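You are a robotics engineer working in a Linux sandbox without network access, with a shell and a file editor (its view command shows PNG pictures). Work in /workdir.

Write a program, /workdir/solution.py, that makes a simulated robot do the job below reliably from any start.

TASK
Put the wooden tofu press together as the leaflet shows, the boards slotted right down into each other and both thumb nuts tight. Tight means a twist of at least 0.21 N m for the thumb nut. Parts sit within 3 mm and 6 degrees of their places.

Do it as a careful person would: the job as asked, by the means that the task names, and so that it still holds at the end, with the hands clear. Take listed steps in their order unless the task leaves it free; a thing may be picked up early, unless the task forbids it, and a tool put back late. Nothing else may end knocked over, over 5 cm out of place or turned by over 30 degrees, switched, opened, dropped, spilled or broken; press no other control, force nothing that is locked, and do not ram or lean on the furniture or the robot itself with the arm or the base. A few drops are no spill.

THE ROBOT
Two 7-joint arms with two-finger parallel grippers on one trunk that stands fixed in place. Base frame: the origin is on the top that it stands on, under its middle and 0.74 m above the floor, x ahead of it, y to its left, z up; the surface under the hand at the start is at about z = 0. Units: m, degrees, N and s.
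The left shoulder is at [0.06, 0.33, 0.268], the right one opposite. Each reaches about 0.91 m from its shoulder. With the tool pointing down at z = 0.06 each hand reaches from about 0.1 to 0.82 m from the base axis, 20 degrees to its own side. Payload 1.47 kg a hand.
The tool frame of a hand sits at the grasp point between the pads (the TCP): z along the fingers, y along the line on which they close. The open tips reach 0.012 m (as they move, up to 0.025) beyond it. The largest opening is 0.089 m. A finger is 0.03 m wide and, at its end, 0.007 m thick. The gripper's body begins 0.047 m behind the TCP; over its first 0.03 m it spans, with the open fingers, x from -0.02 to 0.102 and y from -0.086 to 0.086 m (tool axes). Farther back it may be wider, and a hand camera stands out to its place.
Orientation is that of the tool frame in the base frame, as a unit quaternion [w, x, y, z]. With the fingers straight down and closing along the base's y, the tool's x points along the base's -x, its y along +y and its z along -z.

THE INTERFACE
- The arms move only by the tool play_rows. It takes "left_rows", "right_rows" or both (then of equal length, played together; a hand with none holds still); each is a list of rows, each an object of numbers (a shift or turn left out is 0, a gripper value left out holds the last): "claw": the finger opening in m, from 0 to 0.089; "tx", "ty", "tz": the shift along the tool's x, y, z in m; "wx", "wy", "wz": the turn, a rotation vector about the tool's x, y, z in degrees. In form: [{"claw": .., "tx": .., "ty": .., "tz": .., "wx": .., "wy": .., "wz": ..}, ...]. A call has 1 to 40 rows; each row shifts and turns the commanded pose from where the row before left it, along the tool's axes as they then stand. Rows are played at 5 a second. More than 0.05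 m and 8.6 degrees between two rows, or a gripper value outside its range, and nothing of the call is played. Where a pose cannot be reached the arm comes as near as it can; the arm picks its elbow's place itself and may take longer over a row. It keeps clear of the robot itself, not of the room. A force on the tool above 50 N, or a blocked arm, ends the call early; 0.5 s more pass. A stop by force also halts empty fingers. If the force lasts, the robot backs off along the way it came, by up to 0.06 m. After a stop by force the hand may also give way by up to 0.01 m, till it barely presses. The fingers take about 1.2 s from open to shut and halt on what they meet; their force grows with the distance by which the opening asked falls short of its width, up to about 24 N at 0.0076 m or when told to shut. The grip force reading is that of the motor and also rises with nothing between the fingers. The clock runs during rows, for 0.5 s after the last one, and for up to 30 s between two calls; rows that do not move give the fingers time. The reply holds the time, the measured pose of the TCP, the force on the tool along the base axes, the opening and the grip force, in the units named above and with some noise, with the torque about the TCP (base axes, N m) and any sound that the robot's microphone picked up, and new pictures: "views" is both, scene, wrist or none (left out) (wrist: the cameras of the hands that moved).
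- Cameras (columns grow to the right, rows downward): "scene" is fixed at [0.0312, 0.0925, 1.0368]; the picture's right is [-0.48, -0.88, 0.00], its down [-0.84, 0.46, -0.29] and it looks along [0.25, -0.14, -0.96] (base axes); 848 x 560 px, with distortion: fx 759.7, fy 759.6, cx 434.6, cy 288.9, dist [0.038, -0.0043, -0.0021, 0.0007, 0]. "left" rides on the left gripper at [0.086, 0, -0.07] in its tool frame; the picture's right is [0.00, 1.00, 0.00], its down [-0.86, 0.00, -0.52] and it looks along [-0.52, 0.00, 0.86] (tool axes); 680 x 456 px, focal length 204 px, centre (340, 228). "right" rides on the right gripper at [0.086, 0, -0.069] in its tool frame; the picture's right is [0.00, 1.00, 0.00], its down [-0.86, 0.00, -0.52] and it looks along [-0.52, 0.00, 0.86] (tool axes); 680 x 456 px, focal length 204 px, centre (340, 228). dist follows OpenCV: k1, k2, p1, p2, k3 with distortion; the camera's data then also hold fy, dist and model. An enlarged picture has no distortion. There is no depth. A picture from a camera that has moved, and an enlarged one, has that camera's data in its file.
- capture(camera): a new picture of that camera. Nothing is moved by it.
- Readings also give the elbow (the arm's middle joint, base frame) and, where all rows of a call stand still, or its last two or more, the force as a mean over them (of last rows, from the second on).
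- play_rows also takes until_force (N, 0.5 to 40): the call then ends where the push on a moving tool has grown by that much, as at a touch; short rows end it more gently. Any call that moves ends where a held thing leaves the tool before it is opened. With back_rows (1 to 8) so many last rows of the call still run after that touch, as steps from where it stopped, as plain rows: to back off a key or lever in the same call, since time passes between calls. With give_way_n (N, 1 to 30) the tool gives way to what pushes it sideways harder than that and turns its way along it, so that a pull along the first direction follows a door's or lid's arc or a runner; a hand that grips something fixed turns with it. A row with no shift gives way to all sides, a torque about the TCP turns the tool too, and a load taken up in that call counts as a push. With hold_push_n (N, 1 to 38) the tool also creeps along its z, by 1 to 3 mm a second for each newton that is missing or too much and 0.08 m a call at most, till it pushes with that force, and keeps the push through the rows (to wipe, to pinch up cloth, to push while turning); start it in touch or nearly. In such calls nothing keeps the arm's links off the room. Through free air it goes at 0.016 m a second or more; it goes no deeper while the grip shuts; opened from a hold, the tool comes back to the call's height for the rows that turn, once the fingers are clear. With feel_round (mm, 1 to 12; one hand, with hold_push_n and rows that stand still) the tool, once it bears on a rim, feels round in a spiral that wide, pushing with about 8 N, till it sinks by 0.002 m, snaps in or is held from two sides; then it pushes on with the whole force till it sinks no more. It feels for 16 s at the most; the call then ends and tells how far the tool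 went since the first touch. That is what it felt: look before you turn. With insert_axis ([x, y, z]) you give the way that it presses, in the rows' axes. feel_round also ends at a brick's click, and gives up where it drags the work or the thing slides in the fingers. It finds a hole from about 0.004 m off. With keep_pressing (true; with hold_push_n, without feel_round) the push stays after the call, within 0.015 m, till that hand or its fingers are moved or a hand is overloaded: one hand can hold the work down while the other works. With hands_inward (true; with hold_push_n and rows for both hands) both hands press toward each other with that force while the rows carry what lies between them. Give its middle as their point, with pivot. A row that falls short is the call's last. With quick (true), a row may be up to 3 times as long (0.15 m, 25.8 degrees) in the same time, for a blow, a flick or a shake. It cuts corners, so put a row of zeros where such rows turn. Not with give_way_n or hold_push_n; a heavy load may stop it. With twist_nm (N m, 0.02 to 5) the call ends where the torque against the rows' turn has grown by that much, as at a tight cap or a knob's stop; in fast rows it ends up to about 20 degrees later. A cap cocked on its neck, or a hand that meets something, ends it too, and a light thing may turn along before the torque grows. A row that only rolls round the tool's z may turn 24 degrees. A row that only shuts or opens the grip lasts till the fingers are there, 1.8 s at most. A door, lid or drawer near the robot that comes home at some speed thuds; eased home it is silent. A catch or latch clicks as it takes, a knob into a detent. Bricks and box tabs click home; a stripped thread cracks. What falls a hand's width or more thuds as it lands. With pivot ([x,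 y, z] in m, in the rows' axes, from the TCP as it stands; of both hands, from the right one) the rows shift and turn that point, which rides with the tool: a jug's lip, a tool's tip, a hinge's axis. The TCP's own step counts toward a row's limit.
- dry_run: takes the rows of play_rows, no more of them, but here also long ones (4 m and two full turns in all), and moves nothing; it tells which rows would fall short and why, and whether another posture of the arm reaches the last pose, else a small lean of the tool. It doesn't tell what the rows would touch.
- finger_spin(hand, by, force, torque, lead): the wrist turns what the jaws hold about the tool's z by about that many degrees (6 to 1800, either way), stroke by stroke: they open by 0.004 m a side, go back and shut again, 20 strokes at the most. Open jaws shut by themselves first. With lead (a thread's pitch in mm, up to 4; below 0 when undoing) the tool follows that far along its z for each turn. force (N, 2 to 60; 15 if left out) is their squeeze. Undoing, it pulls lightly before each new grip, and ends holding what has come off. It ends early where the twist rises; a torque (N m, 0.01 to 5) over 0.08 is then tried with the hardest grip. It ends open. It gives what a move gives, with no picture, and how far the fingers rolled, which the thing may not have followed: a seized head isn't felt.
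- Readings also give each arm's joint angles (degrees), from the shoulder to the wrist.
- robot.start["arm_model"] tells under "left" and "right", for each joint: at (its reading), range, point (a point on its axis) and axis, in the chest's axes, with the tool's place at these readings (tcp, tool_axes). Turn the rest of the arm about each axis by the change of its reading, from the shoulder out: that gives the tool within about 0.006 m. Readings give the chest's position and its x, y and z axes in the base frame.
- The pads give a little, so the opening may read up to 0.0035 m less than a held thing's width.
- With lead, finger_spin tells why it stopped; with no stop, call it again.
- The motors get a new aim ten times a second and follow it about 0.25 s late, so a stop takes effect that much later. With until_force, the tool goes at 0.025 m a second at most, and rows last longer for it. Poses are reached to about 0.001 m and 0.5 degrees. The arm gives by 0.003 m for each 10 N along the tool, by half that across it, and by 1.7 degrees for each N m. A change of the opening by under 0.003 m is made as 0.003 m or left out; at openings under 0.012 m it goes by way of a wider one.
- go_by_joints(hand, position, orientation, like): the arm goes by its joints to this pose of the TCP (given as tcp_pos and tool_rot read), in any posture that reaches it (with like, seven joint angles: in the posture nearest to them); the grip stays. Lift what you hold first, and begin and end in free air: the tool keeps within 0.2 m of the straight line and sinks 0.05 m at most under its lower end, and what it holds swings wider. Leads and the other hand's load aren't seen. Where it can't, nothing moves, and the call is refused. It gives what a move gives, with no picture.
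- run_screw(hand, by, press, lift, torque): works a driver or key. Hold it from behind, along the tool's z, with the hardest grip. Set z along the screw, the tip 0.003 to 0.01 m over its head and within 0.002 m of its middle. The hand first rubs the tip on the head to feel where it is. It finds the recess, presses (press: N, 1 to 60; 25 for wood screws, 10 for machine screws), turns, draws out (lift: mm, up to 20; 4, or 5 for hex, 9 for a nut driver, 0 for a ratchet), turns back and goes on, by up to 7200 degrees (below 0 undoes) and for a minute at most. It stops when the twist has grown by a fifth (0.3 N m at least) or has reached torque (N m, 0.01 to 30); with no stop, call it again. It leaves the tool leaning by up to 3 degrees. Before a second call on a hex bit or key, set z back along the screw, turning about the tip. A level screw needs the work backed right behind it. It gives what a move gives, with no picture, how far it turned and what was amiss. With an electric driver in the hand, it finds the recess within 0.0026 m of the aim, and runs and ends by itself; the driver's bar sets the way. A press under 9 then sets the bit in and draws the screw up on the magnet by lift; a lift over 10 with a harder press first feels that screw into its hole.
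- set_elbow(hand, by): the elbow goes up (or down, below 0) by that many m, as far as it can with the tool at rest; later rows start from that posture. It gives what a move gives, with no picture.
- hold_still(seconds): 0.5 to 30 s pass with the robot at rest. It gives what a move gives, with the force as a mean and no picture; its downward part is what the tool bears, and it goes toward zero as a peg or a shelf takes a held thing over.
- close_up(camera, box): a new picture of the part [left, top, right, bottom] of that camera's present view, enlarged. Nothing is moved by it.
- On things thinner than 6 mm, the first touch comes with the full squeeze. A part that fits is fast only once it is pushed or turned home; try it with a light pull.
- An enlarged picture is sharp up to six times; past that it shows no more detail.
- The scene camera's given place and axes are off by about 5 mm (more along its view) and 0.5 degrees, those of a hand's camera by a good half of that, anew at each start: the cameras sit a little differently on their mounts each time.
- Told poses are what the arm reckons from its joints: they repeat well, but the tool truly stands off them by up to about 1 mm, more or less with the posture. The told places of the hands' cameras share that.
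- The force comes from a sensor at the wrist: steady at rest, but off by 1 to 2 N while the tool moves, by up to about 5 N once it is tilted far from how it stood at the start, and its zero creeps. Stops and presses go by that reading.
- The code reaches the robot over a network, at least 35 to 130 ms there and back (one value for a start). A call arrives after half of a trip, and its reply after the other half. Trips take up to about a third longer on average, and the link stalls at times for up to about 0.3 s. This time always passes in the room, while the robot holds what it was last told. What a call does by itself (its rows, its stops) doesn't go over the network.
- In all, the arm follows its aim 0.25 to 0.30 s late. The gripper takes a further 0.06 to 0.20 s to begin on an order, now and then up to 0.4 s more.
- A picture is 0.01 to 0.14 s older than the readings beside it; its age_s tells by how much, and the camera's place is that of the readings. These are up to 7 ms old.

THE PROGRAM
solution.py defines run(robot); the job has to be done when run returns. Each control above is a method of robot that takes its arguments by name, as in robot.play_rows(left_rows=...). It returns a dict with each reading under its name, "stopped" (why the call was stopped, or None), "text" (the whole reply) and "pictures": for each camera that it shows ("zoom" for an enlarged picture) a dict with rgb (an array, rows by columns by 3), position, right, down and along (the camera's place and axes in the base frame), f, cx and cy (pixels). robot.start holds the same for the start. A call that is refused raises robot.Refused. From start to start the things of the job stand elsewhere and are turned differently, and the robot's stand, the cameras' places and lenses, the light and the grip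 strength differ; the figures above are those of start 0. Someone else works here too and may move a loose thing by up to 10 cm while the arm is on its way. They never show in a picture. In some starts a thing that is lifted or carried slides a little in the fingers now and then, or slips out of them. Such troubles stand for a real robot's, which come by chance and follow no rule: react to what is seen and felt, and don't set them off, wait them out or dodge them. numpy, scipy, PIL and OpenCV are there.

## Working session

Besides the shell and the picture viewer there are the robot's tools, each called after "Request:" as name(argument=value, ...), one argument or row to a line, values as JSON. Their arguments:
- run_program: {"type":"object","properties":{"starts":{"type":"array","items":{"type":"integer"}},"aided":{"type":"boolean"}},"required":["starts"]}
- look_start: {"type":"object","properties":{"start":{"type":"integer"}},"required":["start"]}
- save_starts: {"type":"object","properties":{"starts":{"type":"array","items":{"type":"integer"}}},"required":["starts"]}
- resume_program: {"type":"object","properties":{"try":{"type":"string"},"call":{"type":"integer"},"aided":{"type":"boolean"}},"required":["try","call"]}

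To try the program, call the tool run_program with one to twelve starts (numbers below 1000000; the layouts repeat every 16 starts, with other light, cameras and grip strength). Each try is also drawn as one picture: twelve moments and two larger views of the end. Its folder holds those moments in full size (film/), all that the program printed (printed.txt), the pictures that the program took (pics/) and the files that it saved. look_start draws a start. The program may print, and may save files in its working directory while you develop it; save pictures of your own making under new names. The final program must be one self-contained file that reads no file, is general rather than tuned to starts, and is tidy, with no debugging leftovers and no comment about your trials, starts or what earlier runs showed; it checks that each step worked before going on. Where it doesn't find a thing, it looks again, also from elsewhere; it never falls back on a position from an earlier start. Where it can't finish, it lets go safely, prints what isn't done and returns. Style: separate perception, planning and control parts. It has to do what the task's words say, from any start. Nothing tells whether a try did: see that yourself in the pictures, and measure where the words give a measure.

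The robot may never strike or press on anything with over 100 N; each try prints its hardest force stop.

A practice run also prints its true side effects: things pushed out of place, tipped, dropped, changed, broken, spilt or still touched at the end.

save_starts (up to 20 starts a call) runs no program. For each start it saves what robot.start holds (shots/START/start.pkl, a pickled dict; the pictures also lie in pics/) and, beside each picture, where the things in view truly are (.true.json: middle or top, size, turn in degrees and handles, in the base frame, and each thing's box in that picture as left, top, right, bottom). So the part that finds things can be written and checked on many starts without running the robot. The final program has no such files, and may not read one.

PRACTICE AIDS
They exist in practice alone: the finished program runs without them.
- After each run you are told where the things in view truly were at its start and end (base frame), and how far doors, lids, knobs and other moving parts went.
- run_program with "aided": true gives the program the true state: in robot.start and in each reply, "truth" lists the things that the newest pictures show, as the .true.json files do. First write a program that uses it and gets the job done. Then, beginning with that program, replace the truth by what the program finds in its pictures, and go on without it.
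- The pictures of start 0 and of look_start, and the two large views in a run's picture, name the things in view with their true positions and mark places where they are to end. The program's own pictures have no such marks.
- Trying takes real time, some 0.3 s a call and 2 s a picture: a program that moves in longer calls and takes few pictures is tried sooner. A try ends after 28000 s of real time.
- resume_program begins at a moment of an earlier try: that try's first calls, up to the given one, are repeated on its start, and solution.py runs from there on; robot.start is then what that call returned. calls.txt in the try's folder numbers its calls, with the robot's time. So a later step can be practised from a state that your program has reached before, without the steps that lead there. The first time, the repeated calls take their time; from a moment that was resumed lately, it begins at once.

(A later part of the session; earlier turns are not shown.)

```bash
cd /workdir; cat src/32_fit.py src/34_find.py src/38_world.py
```

```text
@dataclass
class Fit:
    """A fitted pose, the share of its edges that the pictures bear out, and its uncertainty."""
    pose: np.ndarray
    support: float = 0.0
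    count: int = 0
    spread: np.ndarray = field(default_factory=lambda: np.full(6, np.inf))


EDGE_CONTRAST = 0.045    # the least colour step that counts as an edge
EDGE_NOISE = 2.0         # pixels; generous, since the errors along one edge go together


def seen_edges(view, shape, place, blockers=()):
    """The shape's edge samples that the view should show: points, pixels and normals in the picture."""
    eye = apply(inverse(place), view.eye)
    points, tangents = shape.edges_from(eye)
    keep = ~shape.hides(eye, points, -0.7 * MM)
    points, tangents = apply(place, points[keep]), tangents[keep] @ place[:3, :3].T
    pixels = view.project(points)
    course = view.project(points + 0.1 * MM * tangents) - pixels
    keep = view.shows(pixels) & (np.linalg.norm(unit(points - view.eye) - tangents, axis=1) > 0.05)
    for other, other_place in blockers:
        back = inverse(other_place)
        keep[keep] = ~other.hides(apply(back, view.eye), apply(back, points[keep]), 1.2 * MM)
    return points[keep], pixels[keep], unit(course[keep])[:, ::-1] * (1, -1)


def edge_slopes(view, points, normals, pivot):
    """How far each edge point moves along its normal, in pixels, as the shape moves about the pivot."""
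    local = apply(inverse(view.frame), points)
    depth = local[:, 2:]
    slope = np.c_[normals, -(normals * local[:, :2]).sum(1, keepdims=True) / depth] * view.focal / depth
    slope = slope @ view.frame[:3, :3].T @ pivot[:3, :3]
    return np.c_[slope, np.cross(apply(inverse(pivot), points), slope)]


def nearest_edges(view, pixels, normals, width):
    """For each sample, the way along its normal to the likeliest edge and that edge's contrast."""
    reach = int(np.ceil(2.5 * width)) + 1
    rise, contrast = view.contrast_across(pixels, normals, reach)
    steps = np.arange(-reach + 1, reach)
    peak = (rise[:, 1:-1] >= rise[:, :-2]) & (rise[:, 1:-1] > rise[:, 2:])
    appeal = peak * np.sqrt(contrast[:, 1:-1]) * np.exp(-0.5 * (steps / width) ** 2)
    best, rows = appeal.argmax(1) + 1, np.arange(len(pixels))
    before, at, after = rise[rows, best - 1], rise[rows, best], rise[rows, best + 1]
    fine = 0.5 * (before - after) / np.minimum(before - 2 * at + after, -1e-6)
    return best - reach + np.clip(fine, -0.5, 0.5), contrast[rows, best] * (appeal.max(1) > 0)


def search_edges(views, shape, guess, sigma, pivot, blockers):
    """The move about the pivot, within the given spreads, that lays the most edges on contrast."""
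    reach, slopes, profiles = 60, [], []
    for view in views:
        points, pixels, normals = seen_edges(view, shape, guess, blockers)
        if len(points):
            pick = slice(None, None, 1 + len(points) // 300)
            slopes.append(edge_slopes(view, points[pick], normals[pick], pivot))
            contrast = view.contrast_across(pixels[pick], normals[pick], reach)[1]
            profiles.append(np.tanh(contrast / (4 * EDGE_CONTRAST)))
    if not slopes:
        return np.zeros(6)
    slopes, profiles = np.vstack(slopes) * sigma, np.vstack(profiles)
    profiles -= ndimage.uniform_filter1d(profiles, 15, axis=1, mode="nearest")
    scatter = np.sqrt((slopes ** 2).sum(1).mean())
    random, rows = np.random.default_rng(0), np.arange(len(slopes))
    moves = np.zeros((1, 6))
    for shrink, count in ((1.3, 4000), (0.4, 2000), (0.15, 1500), (0.05, 1000)):
        tries = moves[np.arange(count) % len(moves)] + shrink * random.standard_normal((count, 6))
        tries = np.r_[moves, tries * (sigma > 0)]
        smooth = ndimage.gaussian_filter1d(profiles, np.clip(0.2 * shrink * scatter, 0.7, 3.0), axis=1)
        ways = np.clip(np.rint(tries @ slopes.T).astype(int), -reach, reach) + reach
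        merit = smooth[rows, ways].mean(1) - 0.002 * (tries ** 2).sum(1)
        moves = tries[np.argsort(-merit)[:count // 100]]
    return moves[0] * sigma


def fit_edges(views, shape, guess, sigma, pivot=None, blockers=(), search=True):
    """Refine a shape's pose on the edges of the views.

    sigma holds the guess's uncertainty as shifts along and turns about the pivot's axes; a zero
    keeps that freedom fixed. Blockers are (shape, pose) pairs that may stand in the way.
    """
    sigma = np.asarray(sigma, float)
    pivot = guess if pivot is None else pivot
    hold = inverse(pivot) @ guess
    move = search_edges(views, shape, guess, sigma, pivot, blockers) if search else np.zeros(6)
    fit = Fit(guess)
    for width in (4.0, 3.0, 2.0, 2.0, 1.5, 1.5, 1.5):
        moved = pivot @ pose(move[:3], move[3:])
        slopes, ways, contrast = [], [], []
        for view in views:
            points, pixels, normals = seen_edges(view, shape, moved @ hold, blockers)
            if len(points):
                slopes.append(edge_slopes(view, points, normals, moved))
                way, strength = nearest_edges(view, pixels, normals, width)
                ways.append(way)
                contrast.append(strength)
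        if sum(map(len, ways)) < 12:
            return Fit(guess)
        slopes, ways, contrast = np.vstack(slopes) * sigma, np.concatenate(ways), np.concatenate(contrast)
        trust = np.clip(contrast / EDGE_CONTRAST - 0.5, 0, 2) / 2 / EDGE_NOISE ** 2
        scaled, step = move / np.maximum(sigma, 1e-12), np.zeros(6)
        for _ in range(4):
            weights = trust / (1 + ((ways - slopes @ step) / (0.45 * width)) ** 2) ** 2
            normal = slopes.T @ (weights[:, None] * slopes) + np.eye(6)
            step = np.linalg.solve(normal, slopes.T @ (weights * ways) - scaled)
        move = move + step * sigma
        borne = (np.abs(ways - slopes @ step) < 1.3) & (contrast > EDGE_CONTRAST)
        fit = Fit(pivot @ pose(move[:3], move[3:]) @ hold, borne.mean(), int(borne.sum()),
                  np.sqrt(np.diag(np.linalg.inv(normal))) * sigma)
    return fit
class Area:
    """A grid over a rectangle of the table."""

    CELL = 2.5 * MM

    def __init__(self, low, high):
        self.grid = np.moveaxis(np.mgrid[low[0]:high[0]:self.CELL, low[1]:high[1]:self.CELL], 0, -1)

    @classmethod
    def about(cls, place, reach):
        return cls(place[:2, 3] - reach, place[:2, 3] + reach)

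    def points(self, level):
        return np.dstack([self.grid, np.full(self.grid.shape[:2], level)])

    def laid_out(self, view, image, level):
        """What an image of the view holds at that level above each cell; nan where it is not shown."""
        pixels = view.project(self.points(level))
        return np.where(view.shows(pixels, -0.49), view.sample(image, pixels), np.nan)

    def creases(self, view, level):
        """The picture's edges at that level as complex numbers: their strength and twice their direction."""
        strength, doubled = CREASE_CONTRAST ** 2, 0
        for channel in np.log(view.rgb + 10).transpose(2, 0, 1):
            layer = self.laid_out(view, channel, level)
            slope = (ndimage.sobel(layer, 0) + 1j * ndimage.sobel(layer, 1)) / 8
            strength, doubled = strength + np.abs(slope) ** 2, doubled + slope ** 2
        return np.where(np.isnan(strength), np.nan, np.nan_to_num(doubled) / np.nan_to_num(strength, nan=1))


CREASE_CONTRAST = 0.06
WORK_AREA = Area((-0.06, -0.6), (0.45, 0.5))
TABLE_AREA = Area((-0.13, -0.75), (0.6, 0.75))


def ramp(values, zero, one):
    return np.clip((values - zero) / (one - zero), 0, 1)


def mean_where_shown(layers):
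    return np.nansum(layers, 0) / np.maximum(np.isfinite(layers).sum(0), 1)


def colours_of(view):
    """For each colour of the kit, how much each pixel has it; the grey table is the reference."""
    logs = np.log(view.rgb + 4)
    pixels = view.project(WORK_AREA.points(0.0)[::3, ::3])
    table = view.sample(logs, pixels)[view.shows(pixels)]
    table = table if len(table) > 100 else logs[::4, ::4].reshape(-1, 3)
    warmth = table[:, 0] - table[:, 2]
    grey = np.median(table[np.abs(warmth - np.percentile(warmth, 25)) < 0.06], 0)
    red, green, blue = np.moveaxis(logs - grey, 2, 0)
    warmth, lightness = red - blue, (red + green + blue) / 3
    hue = (red - green) / np.maximum(warmth, 0.05)
    wood, rubber = ramp(warmth, 0.08, 0.2), ramp(green - np.maximum(red, blue), 0.1, 0.3)
    plain = ramp(warmth, 0.25, 0.12) * (1 - rubber)
    return {"wood": wood, "dark": wood * ramp(hue, 0.5, 0.6), "pale": wood * ramp(hue, 0.42, 0.37),
            "orange": wood * ramp(hue, 0.68, 0.58), "green": rubber,
            "white": plain * ramp(lightness, 0.1, 0.35), "black": plain * (0.35 + 0.65 * ramp(lightness, 0.1, -1.5))}


def beyond_footprint(kind, yaw, offsets):
    """How far outside a thing's footprint the points at these offsets from it lie."""
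    length, width, middle = kind.footprint
    x, y = np.moveaxis(offsets @ flat(0, 0, yaw)[:2, :2] - (0, middle), -1, 0)
    return np.hypot(x, y) - width / 2 if kind.round else np.maximum(np.abs(x) - length / 2, np.abs(y) - width / 2)


def likeness(kind, yaw, filling, creases):
    """For each cell, how well the thing's colour fills its footprint there and edges run round it."""
    length, width, middle = kind.footprint
    band = np.clip(0.3 * width, 8 * MM, 15 * MM)
    cells = int((np.hypot(length, width) / 2 + abs(middle) + band) / Area.CELL) + 2
    beyond = beyond_footprint(kind, yaw, np.mgrid[-cells:cells + 1, -cells:cells + 1].transpose(1, 2, 0) * Area.CELL)
    inside, outside, rim = beyond < 0, (beyond > MM) & (beyond < band), np.abs(beyond) < 0.7 * Area.CELL
    along_x, along_y = np.gradient(beyond, Area.CELL)
    outline = (along_x + 1j * along_y) ** 2 * rim / rim.sum()
    pairs = (filling, inside / inside.sum() - outside / outside.sum()), (creases.real, outline.real), \
        (creases.imag, outline.imag)
    return sum(cv2.filter2D(np.float32(layer), -1, np.float32(kernel), borderType=cv2.BORDER_CONSTANT)
               for layer, kernel in pairs) / 2


def likely_places(kind, views, area, count):
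    """The places that look most like the thing, as (score, pose) pairs."""
    filling = mean_where_shown([np.minimum(*(area.laid_out(view, colours_of(view)[kind.colour], level)
                                             for level in (0.0, kind.slab))) for view in views])
    creases = mean_where_shown([area.creases(view, kind.slab) for view in views])
    yaws = [0] if kind.round else np.arange(-115, -64, 2) * DEG if kind is LEAFLET else np.arange(0, 180, 4) * DEG
    scores = np.array([likeness(kind, yaw, filling, creases) for yaw in yaws])
    best, places = scores.max(0), []
    while len(places) < count and best.max() > 0.1:
        cell = np.unravel_index(best.argmax(), best.shape)
        yaw = yaws[scores[:, *cell].argmax()]
        places.append((float(best[cell]), flat(*area.grid[cell], yaw)))
        middle = apply(places[-1][1], (0, -kind.footprint[2], 0))[:2]
        best[beyond_footprint(kind, yaw, area.grid - middle) < 10 * MM] = 0
    return places


def fit_from_afar(kind, views, place, blockers=(), doubt=6 * MM):
    """Fit a standing thing in each camera by itself, since far views disagree, and keep the best fit."""
    sigma = [40 * MM if kind is LEAFLET else doubt, doubt, 0.5 * MM, 0, 0,
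             20 * DEG * (kind is NUT) if kind.round else doubt / 0.14]
    fits = [(fit_edges(list(group), kind.shape, place, sigma, None, blockers), np.linalg.norm(eye - place[:3, 3]))
            for eye, group in itertools.groupby(views, lambda view: tuple(view.eye.round(2)))]
    return max(fits, key=lambda pair: pair[0].count * pair[0].support / pair[1])[0]


def find(kind, views, area, blockers=(), count=3):
    """Fits of the thing at its likeliest places, as (merit, fit) pairs, the best first."""
    fits = [(score, fit_from_afar(kind, views, place, blockers))
            for score, place in likely_places(kind, views, area, count)]
    return sorted([(score * fit.support ** 2, fit) for score, fit in fits], key=lambda pair: -pair[0])


def find_clutter(views):
    """Blocks over whatever still shows on the table; at the back, where leaflets stand, they are tall."""
    area, patch = Area((0.02, -0.8), (0.62, 0.8)), np.ones((11, 11), np.uint8)
    layers = [np.abs(area.creases(view, 0.0)) for view in views]
    busy = [cv2.morphologyEx(np.uint8(layer > 0.5), cv2.MORPH_CLOSE, patch) | np.isnan(layer) for layer in layers]
    taken = cv2.morphologyEx(np.uint8(np.all(busy, 0) & np.isfinite(layers).any(0)), cv2.MORPH_OPEN, patch[:5, :5])
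    cells, clutter = area.grid[taken > 0], Shape()
    squares = np.floor(cells / 0.1)
    for square in np.unique(squares, axis=0):
        inside = cells[(squares == square).all(1)]
        if len(inside) > 40:
            low, high = inside.min(0) - 6 * MM, inside.max(0) + 6 * MM
            clutter.block((*low, 0), (*high, 0.35 if low[0] > 0.48 else 0.09))
    return clutter
@dataclass(eq=False)
class Thing:
    kind: Kind
    pose: np.ndarray


@dataclass
class World:
    """What is known of the work place."""
    walls: Shape
    clutter: Shape                                  # things of no known shape
    base: Thing = None
    loose: list = field(default_factory=list)       # parts that wait to be built in
    built: list = field(default_factory=list)       # parts on the base, with poses in its frame
    standing: list = field(default_factory=list)    # the racks and the leaflet

    @classmethod
    def unseen(cls, free_ys):
        """Before the first look, the whole table may be taken; the room is as wide as the given places show."""
        clutter = Shape()
        clutter.block((-0.2, -1, 0), (0.7, 1, 0.14))
        clutter.block((0.47, -1, 0), (0.7, 1, 0.27))
        return cls(walls_shape(max(0.55, max(free_ys) + 0.15), min(-0.48, min(free_ys) - 0.15)), clutter)

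    def built_solids(self):
        return [(thing.kind.shape, self.base.pose @ thing.pose) for thing in self.built]

    def seen_solids(self, without=None):
        """The things whose shapes are known, as (shape, pose) pairs."""
        things = [thing for thing in (self.base, *self.loose, *self.standing) if thing not in (None, without)]
        return [(thing.kind.shape, thing.pose) for thing in things] + self.built_solids() + [(MAST, np.eye(4))]

    def solids(self, without=None):
        """All that the robot has to keep off, except the table."""
        return self.seen_solids(without) + [(self.clutter, np.eye(4)), (self.walls, np.eye(4))]


class Survey:
    """Takes stock of the table from far views: wide ones, and sharper ones of the work area."""

    LEAST_MERIT = 0.17

    def __init__(self, wide, sharp):
        self.wide, self.sharp = wide, sharp

    def cover(self, things):
        for view in self.wide + self.sharp:
            view.cover(things)

    def best(self, options):
        """Of the (merit, things) options, the things of the best one, if that is good enough."""
        merit, things = max(options, key=lambda option: option[0], default=(0, []))
        things = things if merit > self.LEAST_MERIT else []
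        self.cover([(thing.kind.shape, thing.pose) for thing in things])
        return things

    def base(self, built):
        press = replace(BASE.carrying([(thing.kind, thing.pose) for thing in built]), colour="wood" if built else "dark")
        options = []
        for score, place in likely_places(press, self.sharp, TABLE_AREA, 3):
            for way in ways_round(place, 2 if built else 1):
                fit = fit_from_afar(press, self.sharp, way)
                options.append((score * fit.support ** 2, [Thing(press, fit.pose)]))
        return next((Thing(BASE, thing.pose) for thing in self.best(options)), None)

    def rack(self, board, wanted):
        """A board's rack, followed by the boards in it."""
        rack, options = RACKS[board], []
        for score, place in likely_places(rack, self.sharp, TABLE_AREA, 3):
            for count in range(wanted + 1):
                for slots in itertools.combinations(RACK_SLOTS, count):
                    fit = fit_from_afar(rack.carrying([(board, slot) for slot in slots]), self.sharp, place)
                    things = [Thing(rack, fit.pose)] + [Thing(board, fit.pose @ slot) for slot in slots]
                    options.append((score * fit.support ** 2, things))
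        return self.best(options)

    def leaflet(self, base):
        area = Area((0.4, base.pose[1, 3] - 0.3), (0.7, base.pose[1, 3] + 0.3))
        return self.best([(merit, [Thing(LEAFLET, fit.pose)]) for merit, fit in find(LEAFLET, self.wide, area)])

    def parts(self, kind, wanted):
        found = find(kind, self.sharp, TABLE_AREA, count=2 + 3 * wanted if kind.round else 3)
        things = []
        for merit, fit in found:
            if len(things) < wanted and all(distance(fit.pose, thing.pose) > kind.width / 2 for thing in things):
                things += self.best([(merit, [Thing(kind, fit.pose)])])
        return things

    def update(self, world, wanted):
        """Fill in the world, in which the wanted kinds should lie loose; tells whether the base was found."""
        base = self.base(world.built)
        if not base:
            return False
        world.base, world.standing, world.loose = base, self.leaflet(base), []
        for board in RACKS:
            things = self.rack(board, wanted.count(board))
            world.standing += things[:1]
            world.loose += things[1:]
        for kind in (PLUNGER, BAR, PLATE, BUFFER, NUT):
            if kind in wanted:
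                world.loose += self.parts(kind, wanted.count(kind))
        world.clutter = find_clutter([view.cover(world.seen_solids(), grow=15 * MM) for view in self.wide])
        return True


def sight_loose(hand, world, thing, place, doubt):
    """A close look at a part that should rest near that place."""
    kind = thing.kind
    view = hand.look_at(apply(place, kind.corners), 2 * doubt + 4 * MM)
    sigma = [doubt, doubt, 1 * MM, 0, 0, 20 * DEG * (kind is NUT) if kind.round else doubt / 0.12]
    return fit_edges([view], kind.shape, place, sigma, flat(*place[:2, 3], 0, place[2, 3]),
                     [hand.blocker] + world.seen_solids(thing))


def sight_held(hand, world, views, doubt):
    """Where the hand's part is; it can slide between the pads, but hardly across them."""
    kind = hand.load.kind
    sigma = [doubt, 0.4 * MM, doubt, 0.3 * DEG, doubt / 0.05, 10 * DEG * (kind is NUT) if kind.round else 0.3 * DEG]
    return fit_edges(views, kind.shape, hand.tool @ hand.load.pose, sigma, hand.tool,
                     [hand.blocker] + world.seen_solids())


def sight_base(hand, world, views, doubt):
    blockers = [hand.blocker] + world.built_solids()
    if hand.load:
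        blockers.append((hand.load.kind.shape, hand.tool @ hand.load.pose))
    sigma = [doubt, doubt, 1 * MM, 0.1 * DEG, 0.1 * DEG, doubt / 0.17]
    return fit_edges(views, BASE.shape, world.base.pose, sigma, None, blockers)


def sight_seated(hand, world, views, kind, place):
    """How a part that has been let go sits near its place."""
    sigma = [1.5 * MM, 1.5 * MM, 3 * MM, 2 * DEG, 2 * DEG, 20 * DEG * (kind is NUT) if kind.round else 1 * DEG]
    return fit_edges(views, kind.shape, place, sigma, None, [hand.blocker] + world.seen_solids())
```

```bash
cd /workdir; cat src/40_arm.py src/42_room.py src/44_plan.py src/50_hand.py
```

```text
# =============================================================================
# Planning
# =============================================================================


class Arm:
    """The kinematics of one arm. Postures come in batches, one to a row."""

    TURN_WEIGHT = 0.3    # metres that count as much as a radian
    ELBOW_SEEDS = [(0, -0.3), *itertools.product((-1.7, -1.2, -0.7, -0.3, 0.3, 0.7, 1.2, 1.7), (-0.7, 0.4))]

    def __init__(self, model, chest):
        self.low, self.high = np.radians(model["range"]).T
        self.points = apply(chest, model["point"])
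        self.axes = unit(model["axis"]) @ chest[:3, :3].T
        self.tool = chest @ pose(model["tcp"], squared_up(np.transpose(model["tool_axes"])))
        self.tool, self.points, self.axes, _ = (part[0] for part in self.forward(-np.radians([model["at"]])))
        self.shoulder = self.points[0]
        self.side = np.sign(self.shoulder[1])
        self.ball_centres = self.shoulder + LINK_BALLS[:, :3] * (1, -self.side, 1)

    def forward(self, postures):
        """The tool's poses, the joints' points and axes, and how each link has moved from the zero posture."""
        count = len(postures)
        turns = Rotation.from_rotvec((postures[..., None] * self.axes).reshape(-1, 3))
        turns = turns.as_matrix().reshape(count, 7, 3, 3)
        links = np.tile(np.eye(4), (count, 8, 1, 1))
        points, axes = np.empty((2, count, 7, 3))
        for joint, (point, axis) in enumerate(zip(self.points, self.axes)):
            before, after = links[:, joint], links[:, joint + 1]
            points[:, joint] = before[:, :3, :3] @ point + before[:, :3, 3]
            axes[:, joint] = before[:, :3, :3] @ axis
            after[:, :3, :3] = before[:, :3, :3] @ turns[:, joint]
            after[:, :3, 3] = points[:, joint] - after[:, :3, :3] @ point
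        return links[:, 7] @ self.tool, points, axes, links

    def toward(self, postures, goal, damping):
        """The smallest joint moves that take the tool to the goal, and how far off it is now."""
        tools, points, axes, _ = self.forward(postures)
        slopes = np.concatenate([np.cross(axes, tools[:, None, :3, 3] - points), axes * self.TURN_WEIGHT], 2)
        turns = Rotation.from_matrix(goal[:3, :3] @ tools[:, :3, :3].mT).as_rotvec()
        errors = np.c_[goal[:3, 3] - tools[:, :3, 3], self.TURN_WEIGHT * turns]
        moves = (slopes @ np.linalg.solve(slopes.mT @ slopes + damping * np.eye(6), errors[..., None]))[..., 0]
        return moves / np.maximum(1, np.abs(moves).max(1, keepdims=True) / 0.4), np.linalg.norm(errors, axis=1)

    def solve(self, goal):
        """A variety of postures that put the tool at the goal."""
        way = goal[:3, 3] - 0.2 * goal[:3, 2] - self.shoulder
        bearing = np.arctan2(way[1], way[0]) * self.axes[0, 2]
        postures = np.array([(wrapped(bearing + swing), pitch, -swing, 2.0, 0.0, 1.2, roll)
                             for swing, pitch in self.ELBOW_SEEDS for roll in (-2.2, 0, 2.2)])
        for _ in range(30):
            moves, errors = self.toward(postures, goal, 3e-4)
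            postures = np.clip(postures + moves, self.low + 0.1, self.high - 0.1)
        postures = postures[errors < MM]
        return postures[np.unique(np.rint(postures / 0.25), axis=0, return_index=True)[1]]

    def follow(self, postures, goals):
        """The postures that the arm takes as its tool is led through the goals, and which keep up."""
        track, keeps_up = [], np.ones(len(postures), bool)
        for goal in goals:
            for _ in range(4):
                moves, errors = self.toward(postures, goal, 1e-5)
                postures = postures + moves
            keeps_up &= errors < MM
            track.append(postures)
        return np.stack(track, 1), keeps_up

    def slack(self, postures):
        """How far the joint nearest to its end is from it."""
        return np.minimum(postures - self.low, self.high - postures).min(-1)

    def balls(self, postures):
        """The link balls (x, y, z, radius) in each posture, and the tool's poses."""
        tools, _, _, links = self.forward(postures)
        frames = links[:, BALL_LINKS]
        centres = (frames[..., :3, :3] @ self.ball_centres[..., None])[..., 0] + frames[..., :3, 3]
        return np.concatenate([centres, np.broadcast_to(LINK_BALLS[:, 3:], (*centres.shape[:2], 1))], 2), tools

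    def all_balls(self, posture):
        """Balls round the whole arm and its hand."""
        balls, tools = self.balls(posture[None])
        return np.r_[balls[0], np.c_[apply(tools[0], HAND_BALLS[:, :3]), HAND_BALLS[:, 3]]]

    def apart(self, first, second):
        """How far any part of the arm is from itself in two postures."""
        return np.linalg.norm(self.all_balls(first) - self.all_balls(second), axis=1).max()
FAR = 0.05    # gaps are not told apart beyond this


class Room:
    """Convex solids in the base frame, to be kept clear of."""

    def __init__(self, things):
        self.solids = []
        for shape, place in things:
            for planes, corners in zip(shape.planes, shape.corners):
                normals, corners = planes[:, :3] @ place[:3, :3].T, apply(place, corners)
                self.solids.append((normals, planes[:, 3] + normals @ place[:3, 3], corners.min(0), corners.max(0)))

    def gaps(self, points, radii=0.0, far=FAR):
        """The gap between each ball and the nearest solid."""
        centres = points.reshape(-1, 3)
        reach = far + np.max(radii)
        gaps = np.full(len(centres), reach)
        least, most = centres.min(0) - reach, centres.max(0) + reach
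        for normals, offsets, low, high in self.solids:
            if (low < most).all() and (high > least).all():
                near = ((centres > low - reach) & (centres < high + reach)).all(1)
                gaps[near] = np.minimum(gaps[near], (centres[near] @ normals.T - offsets).max(1))
        return np.minimum(gaps.reshape(points.shape[:-1]) - radii, far)


def ball_gaps(first, second):
    """For each of a batch of sets of balls, the least gap to the balls of a second set."""
    a, b = first[..., :3], second[..., :3]
    squares = (a ** 2).sum(-1)[..., None] + (b ** 2).sum(-1)[..., None, :] - 2 * a @ b.mT
    return (np.sqrt(np.maximum(squares, 0)) - first[..., 3:] - second[..., None, :, 3]).min((-1, -2))


def hand_points(opening, spacing):
    return gripper_shape(round(opening, 3), True).skin(spacing)


def placed_all(frames, points):
    """The points as they lie in each of the frames."""
    frames = np.asarray(frames)
    return points @ frames[:, :3, :3].mT + frames[:, None, :3, 3]


def shortfall(have, wanted):
    """A cost that rises from zero to one as a margin shrinks to nothing."""
    return np.clip(1 - have / wanted, 0, None) ** 2
FINGER_SLACK = 14 * MM     # how much wider than the part the fingers come and go
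CARRY_LEVEL = 0.18         # the height of a part's foot between its places
PICK_LIFT = 15 * MM        # a part first goes straight up by this much
PICK_HOVER = 60 * MM       # and from there back along the tool, to where the hand has its first close look
PLACE_HOVER = 22 * MM      # how far above its first touch a part is lined up
STROKE = 90 * DEG          # how far the wrist turns a nut at one go
PARKED = np.radians([80, -5, -80, 45, 0, 130, 0])    # upright, with the shoulder's bulge turned to the back


@dataclass
class Way:
    """Tool poses: those that lead in from free air, and those at the goal, where room is tight."""
    aloft: list
    tight: list


@dataclass
class Reach:
    """The posture from which an arm goes in to a part's pose."""
    cost: float
    posture: np.ndarray
    part: np.ndarray


@dataclass
class Transfer:
    """How one arm takes a thing; held is the thing's pose in the tool's frame."""
    cost: float
    arm: Arm
    thing: Thing
    held: np.ndarray
    pick: Reach


def grasps(kind):
    """Ways to hold a part, as (cost, the part's pose in the tool's frame), the plainest first."""
    leans = np.arange(-kind.lean, kind.lean + 1e-6, 10 * DEG if kind.round else 5 * DEG)
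    shifts = np.arange(kind.span[0], kind.span[1] + 1e-6, 5 * MM)
    options = []
    for lean, shift in itertools.product(leans, np.union1d(-shifts, shifts)):
        tool = DOWN @ pose(turn=(0, lean, 0))
        downhill = -np.sign(tool[2, 0])
        pinch = apply(tool, (downhill * min(abs(lean) / (30 * DEG), 1) * 8 * MM, 0, tip_reach(kind.width)))
        lowest = apply(tool, (downhill * FINGER_HALF_WIDTH, 0, tip_reach(kind.width)))
        tool[:3, 3] = shift - pinch[0], 0, kind.tip_level - lowest[2]
        options.append((abs(lean) / (50 * DEG) + (abs(shift) - kind.span[0]) / 0.06, inverse(tool)))
    return sorted(options, key=lambda option: option[0])


def aloft(tool, held):
    return raised(tool, max(CARRY_LEVEL - (tool @ held)[2, 3], 0.02))


def pick_way(source, held):
    grip = source @ inverse(held)
    lifted = raised(grip, PICK_LIFT)
    hover = lifted @ pose((0, 0, -PICK_HOVER))
    return Way([aloft(hover, held), hover, lifted], [grip])


def place_way(target, held, step):
    seated = target @ inverse(held)
    hover = raised(seated, step.gates[0] + PLACE_HOVER)
    rolls = np.linspace(0, 1.25 * STROKE, 6) if step.screwed else [0.0]
    return Way([aloft(hover, held), hover], [target @ flat(0, 0, -roll) @ inverse(held) for roll in rolls])


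def filled_in(poses, step):
    """The poses with more between them."""
    filled = [poses[0]]
    for start, end in zip(poses, poses[1:]):
        filled += [between(start, end, share) for share in np.linspace(0, 1, int(distance(start, end) / step) + 2)[1:]]
    return filled


def cheapest(options):
    return min(filter(None, options), key=lambda option: option.cost, default=None)


class Planner:
    """Finds grasps, postures and routes that keep clear of the world and of the robot itself."""

    def __init__(self, arms, world):
        self.arms, self.world = arms, world

    @staticmethod
    def strain(arm, postures):
        """The cost of postures that are twisted, near a joint's end, or straight at the wrist."""
        twist = np.clip(np.abs(postures[..., [2, 4, 6]]) - (0.3, 0.5, 1.6), 0, None) @ (0.3, 0.15, 0.08)
        return twist + shortfall(arm.slack(postures), 20 * DEG) + shortfall(np.abs(postures[..., 5]), 20 * DEG)

    def gaps(self, arm, postures, other_posture, room, points):
        """For each posture, the least gap of the links to anything and of the hand to the arms."""
        balls, tools = arm.balls(postures)
        moving = balls[:, BALL_LINKS >= 2]
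        hand = placed_all(tools, points)
        hand = np.concatenate([hand, np.zeros_like(hand[..., :1])], 2)
        other = next(other for other in self.arms if other is not arm).all_balls(other_posture)
        return np.min([room.gaps(moving[..., :3], moving[..., 3]).min(1), (moving[..., 2] - moving[..., 3]).min(1),
                       ball_gaps(moving, other), ball_gaps(balls[:, BALL_LINKS >= 5], balls[:, BALL_LINKS <= 2]),
                       ball_gaps(hand, other), ball_gaps(hand, balls[:, BALL_LINKS <= 3])], 0)

    def posture_for(self, arm, way, room, opening):
        """The cost and the best posture from which the arm can lead its tool along the way."""
        poses = (way.aloft + way.tight)[::-1]
        postures = arm.solve(poses[0])
        if not len(postures):
            return np.inf, None
        track, keeps_up = arm.follow(postures, filled_in(poses, 0.05))
        gaps = self.gaps(arm, track.reshape(-1, 7), PARKED, room, hand_points(opening, 0.025))
        gaps = gaps.reshape(track.shape[:2]).min(1)
        costs = self.strain(arm, track).max(1) + 1.5 * shortfall(gaps, 0.04)
        costs[~keeps_up | (gaps < 6 * MM) | (arm.slack(track).min(1) < 4 * DEG)] = np.inf
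        return costs.min(), track[costs.argmin(), -1]

    @staticmethod
    def crowding(way, kind, held, room):
        """The cost of a way for the hand and its part; infinite where either would touch something."""
        opening = kind.width + FINGER_SLACK
        points = hand_points(opening, 5 * MM)
        points = points[points[:, 2] > -0.135]
        near_tips = points[:, 2] > tip_reach(opening) - 0.025
        gaps = room.gaps(placed_all(way.tight, points), far=0.012)
        if gaps.min() < 1.5 * MM:
            return np.inf
        hand = room.gaps(placed_all(filled_in(way.aloft, 0.03), hand_points(opening, 8 * MM)), far=0.012).min()
        part = room.gaps(placed_all([tool @ held for tool in filled_in(way.aloft, 0.015)], kind.shape.skin(8 * MM)))
        least = min((gaps + 7 * MM * near_tips).min(), hand)
        return np.inf if min(hand, part.min()) < 1.5 * MM else 3 * shortfall(least, 0.011)

    def ways_in(self, kind, place, held, room, make_way):
        """For each way round of the part, (crowding, the part's pose, way), the freest first."""
        ways = [(part, make_way(part, held)) for part in ways_round(place, kind.turns)]
        return sorted([(self.crowding(way, kind, held, room), part, way) for part, way in ways], key=lambda o: o[0])

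    def reach(self, arm, kind, options, room):
        """The cheapest of the ways in for one arm, if it has one."""
        best = None
        for crowding, part, way in options:
            if crowding + 0.05 >= (best.cost if best else np.inf):
                break
            cost, posture = self.posture_for(arm, way, room, kind.width + FINGER_SLACK)
            cost += crowding + max(0.0, -arm.side * part[1, 3])
            if cost < (best.cost if best else np.inf):
                best = Reach(cost, posture, part)
        return best

    def placing(self, arm, held, step, target):
        """How the arm sets down the part that it holds, if it can."""
        room = Room(self.world.solids())
        options = self.ways_in(step.kind, target, held, room, functools.partial(place_way, step=step))
        return self.reach(arm, step.kind, options, room)

    def transfer(self, thing, step, target, source=None):
        """The best way to take the thing, from where it is or from another source, to the target."""
        kind, room, best = thing.kind, Room(self.world.solids(thing)), None
        for cost, held in grasps(step.hold or kind):
            bound = best.cost - 0.1 if best else np.inf
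            if cost > bound - 0.15:
                break
            places = self.ways_in(kind, target, held, room, functools.partial(place_way, step=step))
            if cost + places[0][0] >= bound:
                continue
            picks = self.ways_in(kind, thing.pose if source is None else source, held, room, pick_way)
            for arm in self.arms if cost + places[0][0] + picks[0][0] < bound else []:
                pick = self.reach(arm, kind, picks, room)
                place = pick and self.reach(arm, kind, places, room)
                if place:
                    best = cheapest([best, Transfer(cost + pick.cost + place.cost, arm, thing, held, pick)])
        return best

    def stopovers(self, kind, step, target):
        """Free places on the table from which a part of that kind can be taken to the target, the best first."""
        spots = np.mgrid[0.15:0.46:0.025, -0.55:0.5:0.025, 0.005:0.006].reshape(3, -1).T
        needed = kind.footprint[0] / 2 + 0.02
        room = Room(self.world.solids()).gaps(spots, far=needed + 0.04) - needed
        bearings = spots[:, :2] - np.where(spots[:, 1:2] > 0, *(arm.shoulder[:2] for arm in self.arms))
        stretch = np.linalg.norm(bearings, axis=1)
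        costs = np.abs(stretch - 0.33) + 0.3 * np.linalg.norm(spots - target[:3, 3], axis=1) - 3 * room
        costs[(room < 0) | (stretch < 0.2)] = np.inf
        for _ in range(6):
            if np.isinf(costs.min()):
                return
            spot, bearing = spots[costs.argmin()], np.arctan2(*bearings[costs.argmin()][::-1])
            costs[np.linalg.norm(spots - spot, axis=1) < 0.07] = np.inf
            for yaw in [bearing] if kind.round else bearing + np.array([0, 90, 45, -45]) * DEG:
                place = flat(*spot[:2], yaw)
                if self.transfer(Thing(kind, place), step, target):
                    yield place

    def route(self, arm, start, goal, other_posture, points):
        """Postures to pass through on a free way between two postures, if there is one.

        The points cover the hand and its load, in the tool's frame.
        """
        room = Room(self.world.solids())

        def gaps(postures):
            hand = placed_all(arm.forward(postures)[0], points)
            return np.min([self.gaps(arm, postures, other_posture, room, points), room.gaps(hand).min(1),
                           hand[..., 2].min(1) - 0.1], 0)

        @functools.cache
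        def free(i, j):
            span = np.abs(nodes[j] - nodes[i]).max()
            shares = np.linspace(0, 1, int(span / (4 * DEG)) + 2)
            wanted = np.full(len(shares), 0.02)
            for node, way in ((i, shares * span), (j, (1 - shares) * span)):
                if node < 2:
                    wanted = np.minimum(wanted, ends[node] - 3 * MM + 0.015 * way)
            return (gaps(nodes[i] + np.outer(shares, nodes[j] - nodes[i])) > wanted).all()

        ends, detours = gaps(np.array([start, goal])), self.detours(arm, start, goal)
        nodes = np.r_[[start, goal], detours[gaps(detours) > 0.025]]
        lengths = np.linalg.norm((nodes[:, None] - nodes) * (1, 1, 1, 1, 0.5, 0.5, 0.2), axis=2) + 0.2
        for _ in range(500):
            previous, route = dijkstra(lengths, indices=1, return_predecessors=True)[1], [0]
            if previous[0] < 0:
                break
            while route[-1] != 1:
                route.append(previous[route[-1]])
            blocked = next((leg for leg in zip(route, route[1:]) if not free(*sorted(leg))), None)
            if not blocked:
                return list(nodes[route[1:]])
            lengths[blocked], lengths[blocked[::-1]] = 0, 0
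        return None

    @staticmethod
    def detours(arm, start, goal):
        """Postures that may help to get round something: higher up, further out, parked, and some near those."""
        detours = [PARKED, start, goal]
        for posture in (start, goal, (start + goal) / 2):
            tool = arm.forward(posture[None])[0][0]
            inward = unit((0.3, 0.1 * arm.side, tool[2, 3]) - tool[:3, 3])
            for shift in (0.08 * Z_AXIS, 0.18 * Z_AXIS, 0.08 * (inward + Z_AXIS), 0.16 * inward + 0.08 * Z_AXIS):
                track, keeps_up = arm.follow(posture[None], filled_in([tool, shifted(tool, shift)], 0.06))
                detours += [track[0, -1]] if keeps_up[0] else []
        detours = np.array([np.r_[detour[:6], end[6]] for detour in detours for end in (start, goal)])
        strays = np.repeat(detours, 2, 0) + np.random.default_rng(0).normal(0, 15 * DEG, (2 * len(detours), 7))
        detours = np.r_[detours, strays]
        return detours[arm.slack(detours) > 4 * DEG]
# =============================================================================
# Control
# =============================================================================


class Setback(Exception):
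    """Something did not work out; the text says what."""


class Hand:
    """One arm with its gripper and its camera."""

    SWING = 60 * DEG       # the most that a joint turns in one move by joints
    SHARPEST = 6.0         # the most useful enlargement

    def __init__(self, robot, name):
        self.robot, self.name = robot, name
        chest = pose(robot.start["chest position"], squared_up(np.transpose(robot.start["chest axes"])))
        self.arm = Arm(robot.start["arm_model"][name], chest)
        self.read(robot.start)
        picture = robot.start["pictures"][name]
        self.mount = self.told_mount = inverse(self.tool) @ told_frame(picture)
        self.wide = View(picture, self.camera)

    def read(self, reply):
        w, *xyz = reply[f"{self.name}_tool_rot"]
        self.tool = pose(reply[f"{self.name}_tcp_pos"], Rotation.from_quat([*xyz, w]).as_matrix())
        self.posture = np.radians(reply[f"{self.name}_joint angles"])
        self.opening = reply[f"{self.name}_gripper_width"]
        self.force = np.array(reply[f"{self.name}_force"])
        self.stopped = reply.get("stopped")
        return reply

    @property
    def camera(self):
        return self.tool @ self.mount

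    @property
    def blocker(self):
        return gripper_shape(round(self.opening, 3)), self.tool

    def play(self, rows, **options):
        return self.read(self.robot.play_rows(**{f"{self.name}_rows": rows}, **options))

    @staticmethod
    def rows_between(start, end, step):
        way = offset(start, end)
        count = int(max(np.linalg.norm(way[:3]) / step, np.linalg.norm(way[3:]) / (4 * DEG))) + 1
        shares = [np.r_[way[:3] @ pose(turn=way[3:] * k / count)[:3, :3], way[3:] / DEG] / count for k in range(count)]
        return [dict(zip(("tx", "ty", "tz", "wx", "wy", "wz"), share.tolist())) for share in shares]

    def play_all(self, rows, **options):
        """Play the rows and a still one; tells whether nothing stopped them."""
        rows = rows + [{}]
        for first in range(0, len(rows), 40):
            self.play(rows[first:first + 40], **options)
            if self.stopped:
                return False
        return True

    def move(self, *goals, step=0.02, **options):
        """Go straight from goal to goal, by that step a row."""
        legs = zip((self.tool, *goals), goals)
        return self.play_all([row for leg in legs for row in self.rows_between(*leg, step)], **options)

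    def ease_to(self, goal, **options):
        """Come down on the goal from just above, so that the arm's play lies along the vertical."""
        above = raised(goal, 4 * MM)
        rows = self.rows_between(self.tool, above, 0.012) + [{}] + self.rows_between(above, goal, 2.1 * MM)
        return self.play_all(rows, **options)

    def set_opening(self, opening):
        self.play([{"claw": float(opening)}])

    def swing(self, postures):
        """Go by the joints through the postures; tells whether the arm kept to them."""
        for goal in postures:
            pieces = int(np.abs(goal - self.posture).max() / self.SWING) + 1
            for posture in np.linspace(self.posture, goal, pieces + 1)[1:]:
                tool = self.arm.forward(posture[None])[0][0]
                *xyz, w = Rotation.from_matrix(tool[:3, :3]).as_quat().tolist()
                self.read(self.robot.go_by_joints(hand=self.name, position=tool[:3, 3].tolist(), orientation=[w, *xyz],
                                                  like=np.degrees(posture).tolist()))
                if self.stopped or self.arm.apart(posture, self.posture) > 0.035:
                    return False
        return True

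    def viewed(self, picture):
        """The picture as a view; its axes also tell the tool's turn more finely than the readings do."""
        self.tool = pose(self.tool[:3, 3], (told_frame(picture) @ inverse(self.told_mount))[:3, :3])
        return View(picture, self.camera)

    def glance(self):
        """The camera's whole view."""
        return self.viewed(self.robot.capture(camera=self.name)["pictures"][self.name])

    def look_at(self, points, margin=8 * MM):
        """An enlarged view of the points and of that much round them."""
        local = apply(inverse(self.camera), points)
        depth = np.maximum(local[:, 2:], 0.03)
        size = self.wide.size
        low, high = (np.clip(bound(self.wide.centre + self.wide.focal * (local[:, :2] + sign * margin) / depth, 0),
                             0, size) for bound, sign in ((np.min, -1), (np.max, 1)))
        half = size / 2 * max(((high - low) / size).max(), 1 / self.SHARPEST)
        middle = np.clip((low + high) / 2, half, size - half)
        box = np.r_[middle - half, middle + half].round(1).tolist()
        return self.viewed(self.robot.close_up(camera=self.name, box=box)["pictures"]["zoom"])

    def calibrate(self):
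        """Find how the camera really sits, from how it sees the open fingers."""
        shape = open_fingers_shape()
        view = self.look_at(apply(self.tool, shape.samples[:, :3]), 12 * MM)
        fit = fit_edges([view], shape, self.tool, [3 * MM, 3 * MM, 5 * MM] + 3 * [0.6 * DEG], view.frame)
        self.mount = inverse(fit.pose) @ view.frame
        return fit
```

```bash
cd /workdir; cat dev/L.py dev/W.py dev/S.py dev/plan_test.py dev/build.py dev/c1.py
```

```text
import glob,sys,pickle,json,os,time
sys.path.insert(0,'/workdir')
from mont import mont
for _f in sorted(glob.glob('/workdir/src/*.py')): exec(compile(open(_f).read(),_f,'exec'))
np.set_printoptions(precision=3,suppress=True,linewidth=200)
def draw(view,items,blockers=(),scale=1):
    im=cv2.resize(np.clip(view.rgb[...,::-1],0,255).astype(np.uint8),None,fx=scale,fy=scale,interpolation=cv2.INTER_CUBIC)
    for shape,place,*b in items:
        pts,pix,nrm=seen_edges(view,shape,place,b[0] if b else blockers)
        if not len(pts): continue
        way,c=nearest_edges(view,pix,nrm,1.5)
        for p,w,k in zip(pix,way,c):
            col=(0,255,0) if abs(w)<1.3 and k>EDGE_CONTRAST else (0,0,255)
            cv2.circle(im,tuple(np.round(((p+.5)*scale-.5)*16).astype(int)),int(16*1.0),col,-1,cv2.LINE_AA,4)
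    return im
def mmdeg(v): return np.r_[v[:3]/MM,v[3:]/DEG]
def truth(i):
    d={}
    for c in ['scene','left','right']:
        for t in json.load(open(f'/workdir/shots/{i%16}/pics/000_{c}.true.json'))['things']: d[(t['name'],tuple(t['centre']))]=t
    return list(d.values())
def tpose(t): return flat(t['centre'][0],t['centre'][1],t['yaw']*DEG,t['foot_top_z'][0])
def shape_fit(make,p0,obs,sig,iters=6,width=(4,3,2,1.5,1.5,1.5)):
    """dev: fit shape parameters together with a free pose per (view,pose)."""
    p=np.array(p0,float); poses=[o[1].copy() for o in obs]; n=len(p)
    for w in width:
        sh=make(p); H=np.eye(n)/(3*MM)**2; g=-(p-p0)/(3*MM)**2; keep=[]
        shs=[make(p+1e-6*e) for e in np.eye(n)]
        for k,o in enumerate(obs):
            v=o[0]; T=poses[k]; bl=o[2] if len(o)>2 else ()
            pts,pix,nrm=seen_edges(v,sh,T,bl)
            if len(pts)<10: keep.append(None); continue
            eye=apply(inverse(T),v.eye); allp=apply(T,sh.edges_from(eye)[0])
            from scipy.spatial import cKDTree
            idx=cKDTree(allp).query(pts)[1]
            Js=[]
            for s2 in shs:
                q=s2.edges_from(eye)[0]
                q=apply(T,q); q=q[idx] if len(q)==len(allp) else q[cKDTree(q).query(pts)[1]]
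                Js.append(np.clip(((v.project(q)-pix)*nrm).sum(1)/1e-6,-3e4,3e4))
            Js=np.array(Js).T; Jp=edge_slopes(v,pts,nrm,T)
            way,c=nearest_edges(v,pix,nrm,w); W=np.clip(c/EDGE_CONTRAST-.5,0,2)/2/(1+(way/(.6*w))**2)**2
            d0=offset(o[1],T); Pm=np.diag(1/np.array(sig)**2)
            A=Jp.T@(W[:,None]*Jp)+Pm; B=Jp.T@(W[:,None]*Js); b=Jp.T@(W*way)-Pm@d0; Ai=np.linalg.inv(A)
            H+=Js.T@(W[:,None]*Js)-B.T@Ai@B; g+=Js.T@(W*way)-B.T@Ai@b; keep.append((Ai,B,b))
        dp=np.linalg.solve(H,g); p+=dp
        for k,kk in enumerate(keep):
            if kk: d=kk[0]@(kk[2]-kk[1]@dp); poses[k]=poses[k]@pose(d[:3],d[3:])
    return p,np.sqrt(np.diag(np.linalg.inv(H))),poses

def oldview(p,C=np.eye(4)): return View(p,told_frame(p)@C)
# dev: a World from the truth
def world_from(things):
    w=World(None,Shape()); seen=set()
    kinds={'drain plate':PLATE,'long side board':LONG_BOARD,'short end board':SHORT_BOARD,'wooden plunger':PLUNGER,'press bar':BAR,'rubber buffer':BUFFER,'thumb nut':NUT}
    for t in things:
        key=(t['name'],tuple(t['centre']))
        if key in seen: continue
        seen.add(key); T=flat(t['centre'][0],t['centre'][1],t['yaw']*DEG,t['foot_top_z'][0])
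        if t['name']=='tofu press base': w.base=Thing(BASE,T)
        elif t['name'] in kinds: w.loose.append(Thing(kinds[t['name']],T))
        elif t['name']=='leaflet': w.standing.append(Thing(LEAFLET,T))
        elif 'board rack' not in t['name']:
            s=np.array(t['size']); w.clutter.block(-s/2*(1,1,0),s*(.5,.5,1),T)
    for k,r in RACKS.items():
        b=[t.pose for t in w.loose if t.kind is k]
        if b: w.standing.append(Thing(r,pose(np.mean([p[:3,3] for p in b],0)*(1,1,0),b[0][:3,:3])))
    ys=[t.pose[1,3] for t in w.loose+w.standing]; w.walls=walls_shape(max(.55,max(ys)+.2),min(-.48,min(ys)-.2))
    return w
exec(open('/workdir/dev/L.py').read()); exec(open('/workdir/dev/W.py').read())
def survey_data(i):
    return pickle.load(open(glob.glob(f'/workdir/runs/02[12]_start{32+i}/survey.pkl')[0],'rb'))
def tiles(d,h): return [View(p,f) for p,f in d[h]['pics'][1:]]
def full_truth(i):
    T=truth(i); d=survey_data(i)
    for t in d['truth']:
        if not any(t['name']==u['name'] and np.linalg.norm(np.subtract(t['centre'],u['centre']))<.004 for u in T): T.append(t)
    extra={5:('rubber buffer',[.087,.208,.008],27),9:('thumb nut',[.116,-.436,.009],103),14:('thumb nut',[.095,-.249,.009],70)}
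    if i in extra:
        n,c,y=extra[i]
        if not any(np.linalg.norm(np.subtract(c,u['centre']))<.004 for u in T): T.append(dict(name=n,centre=c,yaw=y,foot_top_z=[0,0]))
    return T
def scan(i):
    d=survey_data(i); s=d['start']; chest=pose(s['chest position'])
    arms={h:Arm(s['arm_model'][h],chest) for h in('left','right')}
    balls=np.vstack([arms[h].balls(d[h]['posture'][None])[0][0][BALL_LINKS<=4] for h in arms])
    wide=[];til=[]
    for h in arms:
        vs=[View(p,f).cover([(gripper_shape(round(d[h]['opening'],3)),d[h]['tool']),(MAST,np.eye(4))],balls) for p,f in d[h]['pics']]
        wide.append(vs[0]); til+=vs[1:]
    return wide,til
exec(open('dev/S.py').read())
for i in map(int,sys.argv[1:]):
    s=pickle.load(open(f'shots/{i}/start.pkl','rb')); w=world_from(full_truth(i)); chest=pose(s['chest position']); T0=time.time()
    if i!=11:
        wide,til=scan(i); w2=World(w.walls,Shape()); Survey(wide,til).update(w2,[st.kind for st in STEPS])
        err=[min([distance(t.pose,u.pose) for u in [w2.base]+w2.loose+w2.standing if u.kind is t.kind]+[9]) for t in [w.base]+w.loose+w.standing]
        print(i,'survey worst %.0f mm, clutter %d, %.0fs'%(max(err)*1e3,len(w2.clutter.corners),time.time()-T0),end=' '); w=w2
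    arms=[Arm(s['arm_model'][h],chest) for h in('left','right')]; P=Planner(arms,w); out=[]
    for st in STEPS:
        c=[t for t in w.loose if t.kind is st.kind]; tg=w.base.pose@st.seat; t0=time.time(); o=''
        tr=cheapest(P.transfer(t,st,tg) for t in c)
        if not tr:
            tr=next(filter(None,(cheapest(P.transfer(t,Step(st.kind,None),spot) for t in c) for spot in P.stopovers(st.kind,st,tg))),None); o='RELAY '
        if tr:
            w.loose.remove(tr.thing)
            pts=np.r_[hand_points(st.kind.width,.018),apply(tr.held,st.kind.shape.skin(.012))]
            r1=P.route(tr.arm,PARKED,tr.pick.posture,PARKED,hand_points(st.kind.width+.014,.018))
            r2=[0] if o else P.route(tr.arm,tr.pick.posture,P.placing(tr.arm,tr.held,st,tg).posture,PARKED,pts)
            if o or not r1 or not r2 or tr.cost>2.5 or time.time()-t0>10: out.append(o+'%s %s c%.1f r%s%s %.0fs'%(st.kind.name[:5],'L' if tr.arm.side>0 else 'R',tr.cost,len(r1) if r1 else 'X',len(r2) if r2 else 'X',time.time()-t0))
        else: out.append('%s NONE %s %.0fs'%(st.kind.name[:5],c[0].pose[:2,3],time.time()-t0)); w.loose.remove(c[0])
        w.built.append(Thing(st.kind,st.seat))
    print(' | '.join(out),'total %.0fs'%(time.time()-T0),flush=True)
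import glob,sys
# usage: build.py [dev files appended...]
src='\n\n\n'.join(open(f).read().strip('\n') for f in sorted(glob.glob('/workdir/src/*.py')))+'\n'
for f in sys.argv[1:]: src+='\n\n'+open(f).read()
open('/workdir/solution.py','w').write(src); compile(src,'solution.py','exec'); print(len(src.splitlines()),'lines')
import pickle
def run(robot):
    hands=[Hand(robot,h) for h in('left','right')]
    world=World(); world.clutter.block((-.2,-1,0),(.7,1,.14)); world.clutter.block((.47,-1,0),(.7,1,.27))
    ys=[h.tool[1,3] for h in hands]
    world.solids=lambda without=None:[(MAST,np.eye(4)),(world.clutter,np.eye(4)),(walls_shape(max(.52,max(ys)+.15),min(-.48,min(ys)-.15)),np.eye(4))]
    P=Planner([h.arm for h in hands],world); out={}
    for h in hands: h.calibrate()
    for h in hands: h.move(raised(h.tool,.42-h.tool[2,3]),step=.04)
    for h in sorted(hands,key=lambda h:-h.arm.side*h.tool[1,3]):
        o=hands[1-hands.index(h)]
        for k in range(3):
            r=P.route(h.arm,h.posture,PARKED,o.posture,hand_points(h.opening,.018))
            if r is None: print('NOROUTE',h.name); break
            if h.swing(r): break
            print('again',h.name,h.stopped,np.degrees(h.posture).round(),[np.degrees(q).round() for q in r])
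    for h in hands:
        pics=[]
        def take(box):
            p=robot.capture(camera=h.name)['pictures'][h.name] if box is None else robot.close_up(camera=h.name,box=box)['pictures']['zoom']
            v=h.viewed(p); pics.append((dict(p),v.frame))
        take(None)
        u0=255 if h.arm.side>0 else 115
        for a in (u0,u0+170):
            for b in (72,186): take([a,b,a+170,b+114])
        out[h.name]=dict(pics=pics,posture=h.posture,tool=h.tool,opening=h.opening)
    out['truth']=robot.start['truth']; out['start']={k:v for k,v in robot.start.items() if k!='pictures'}
    pickle.dump(out,open('survey.pkl','wb'))
```

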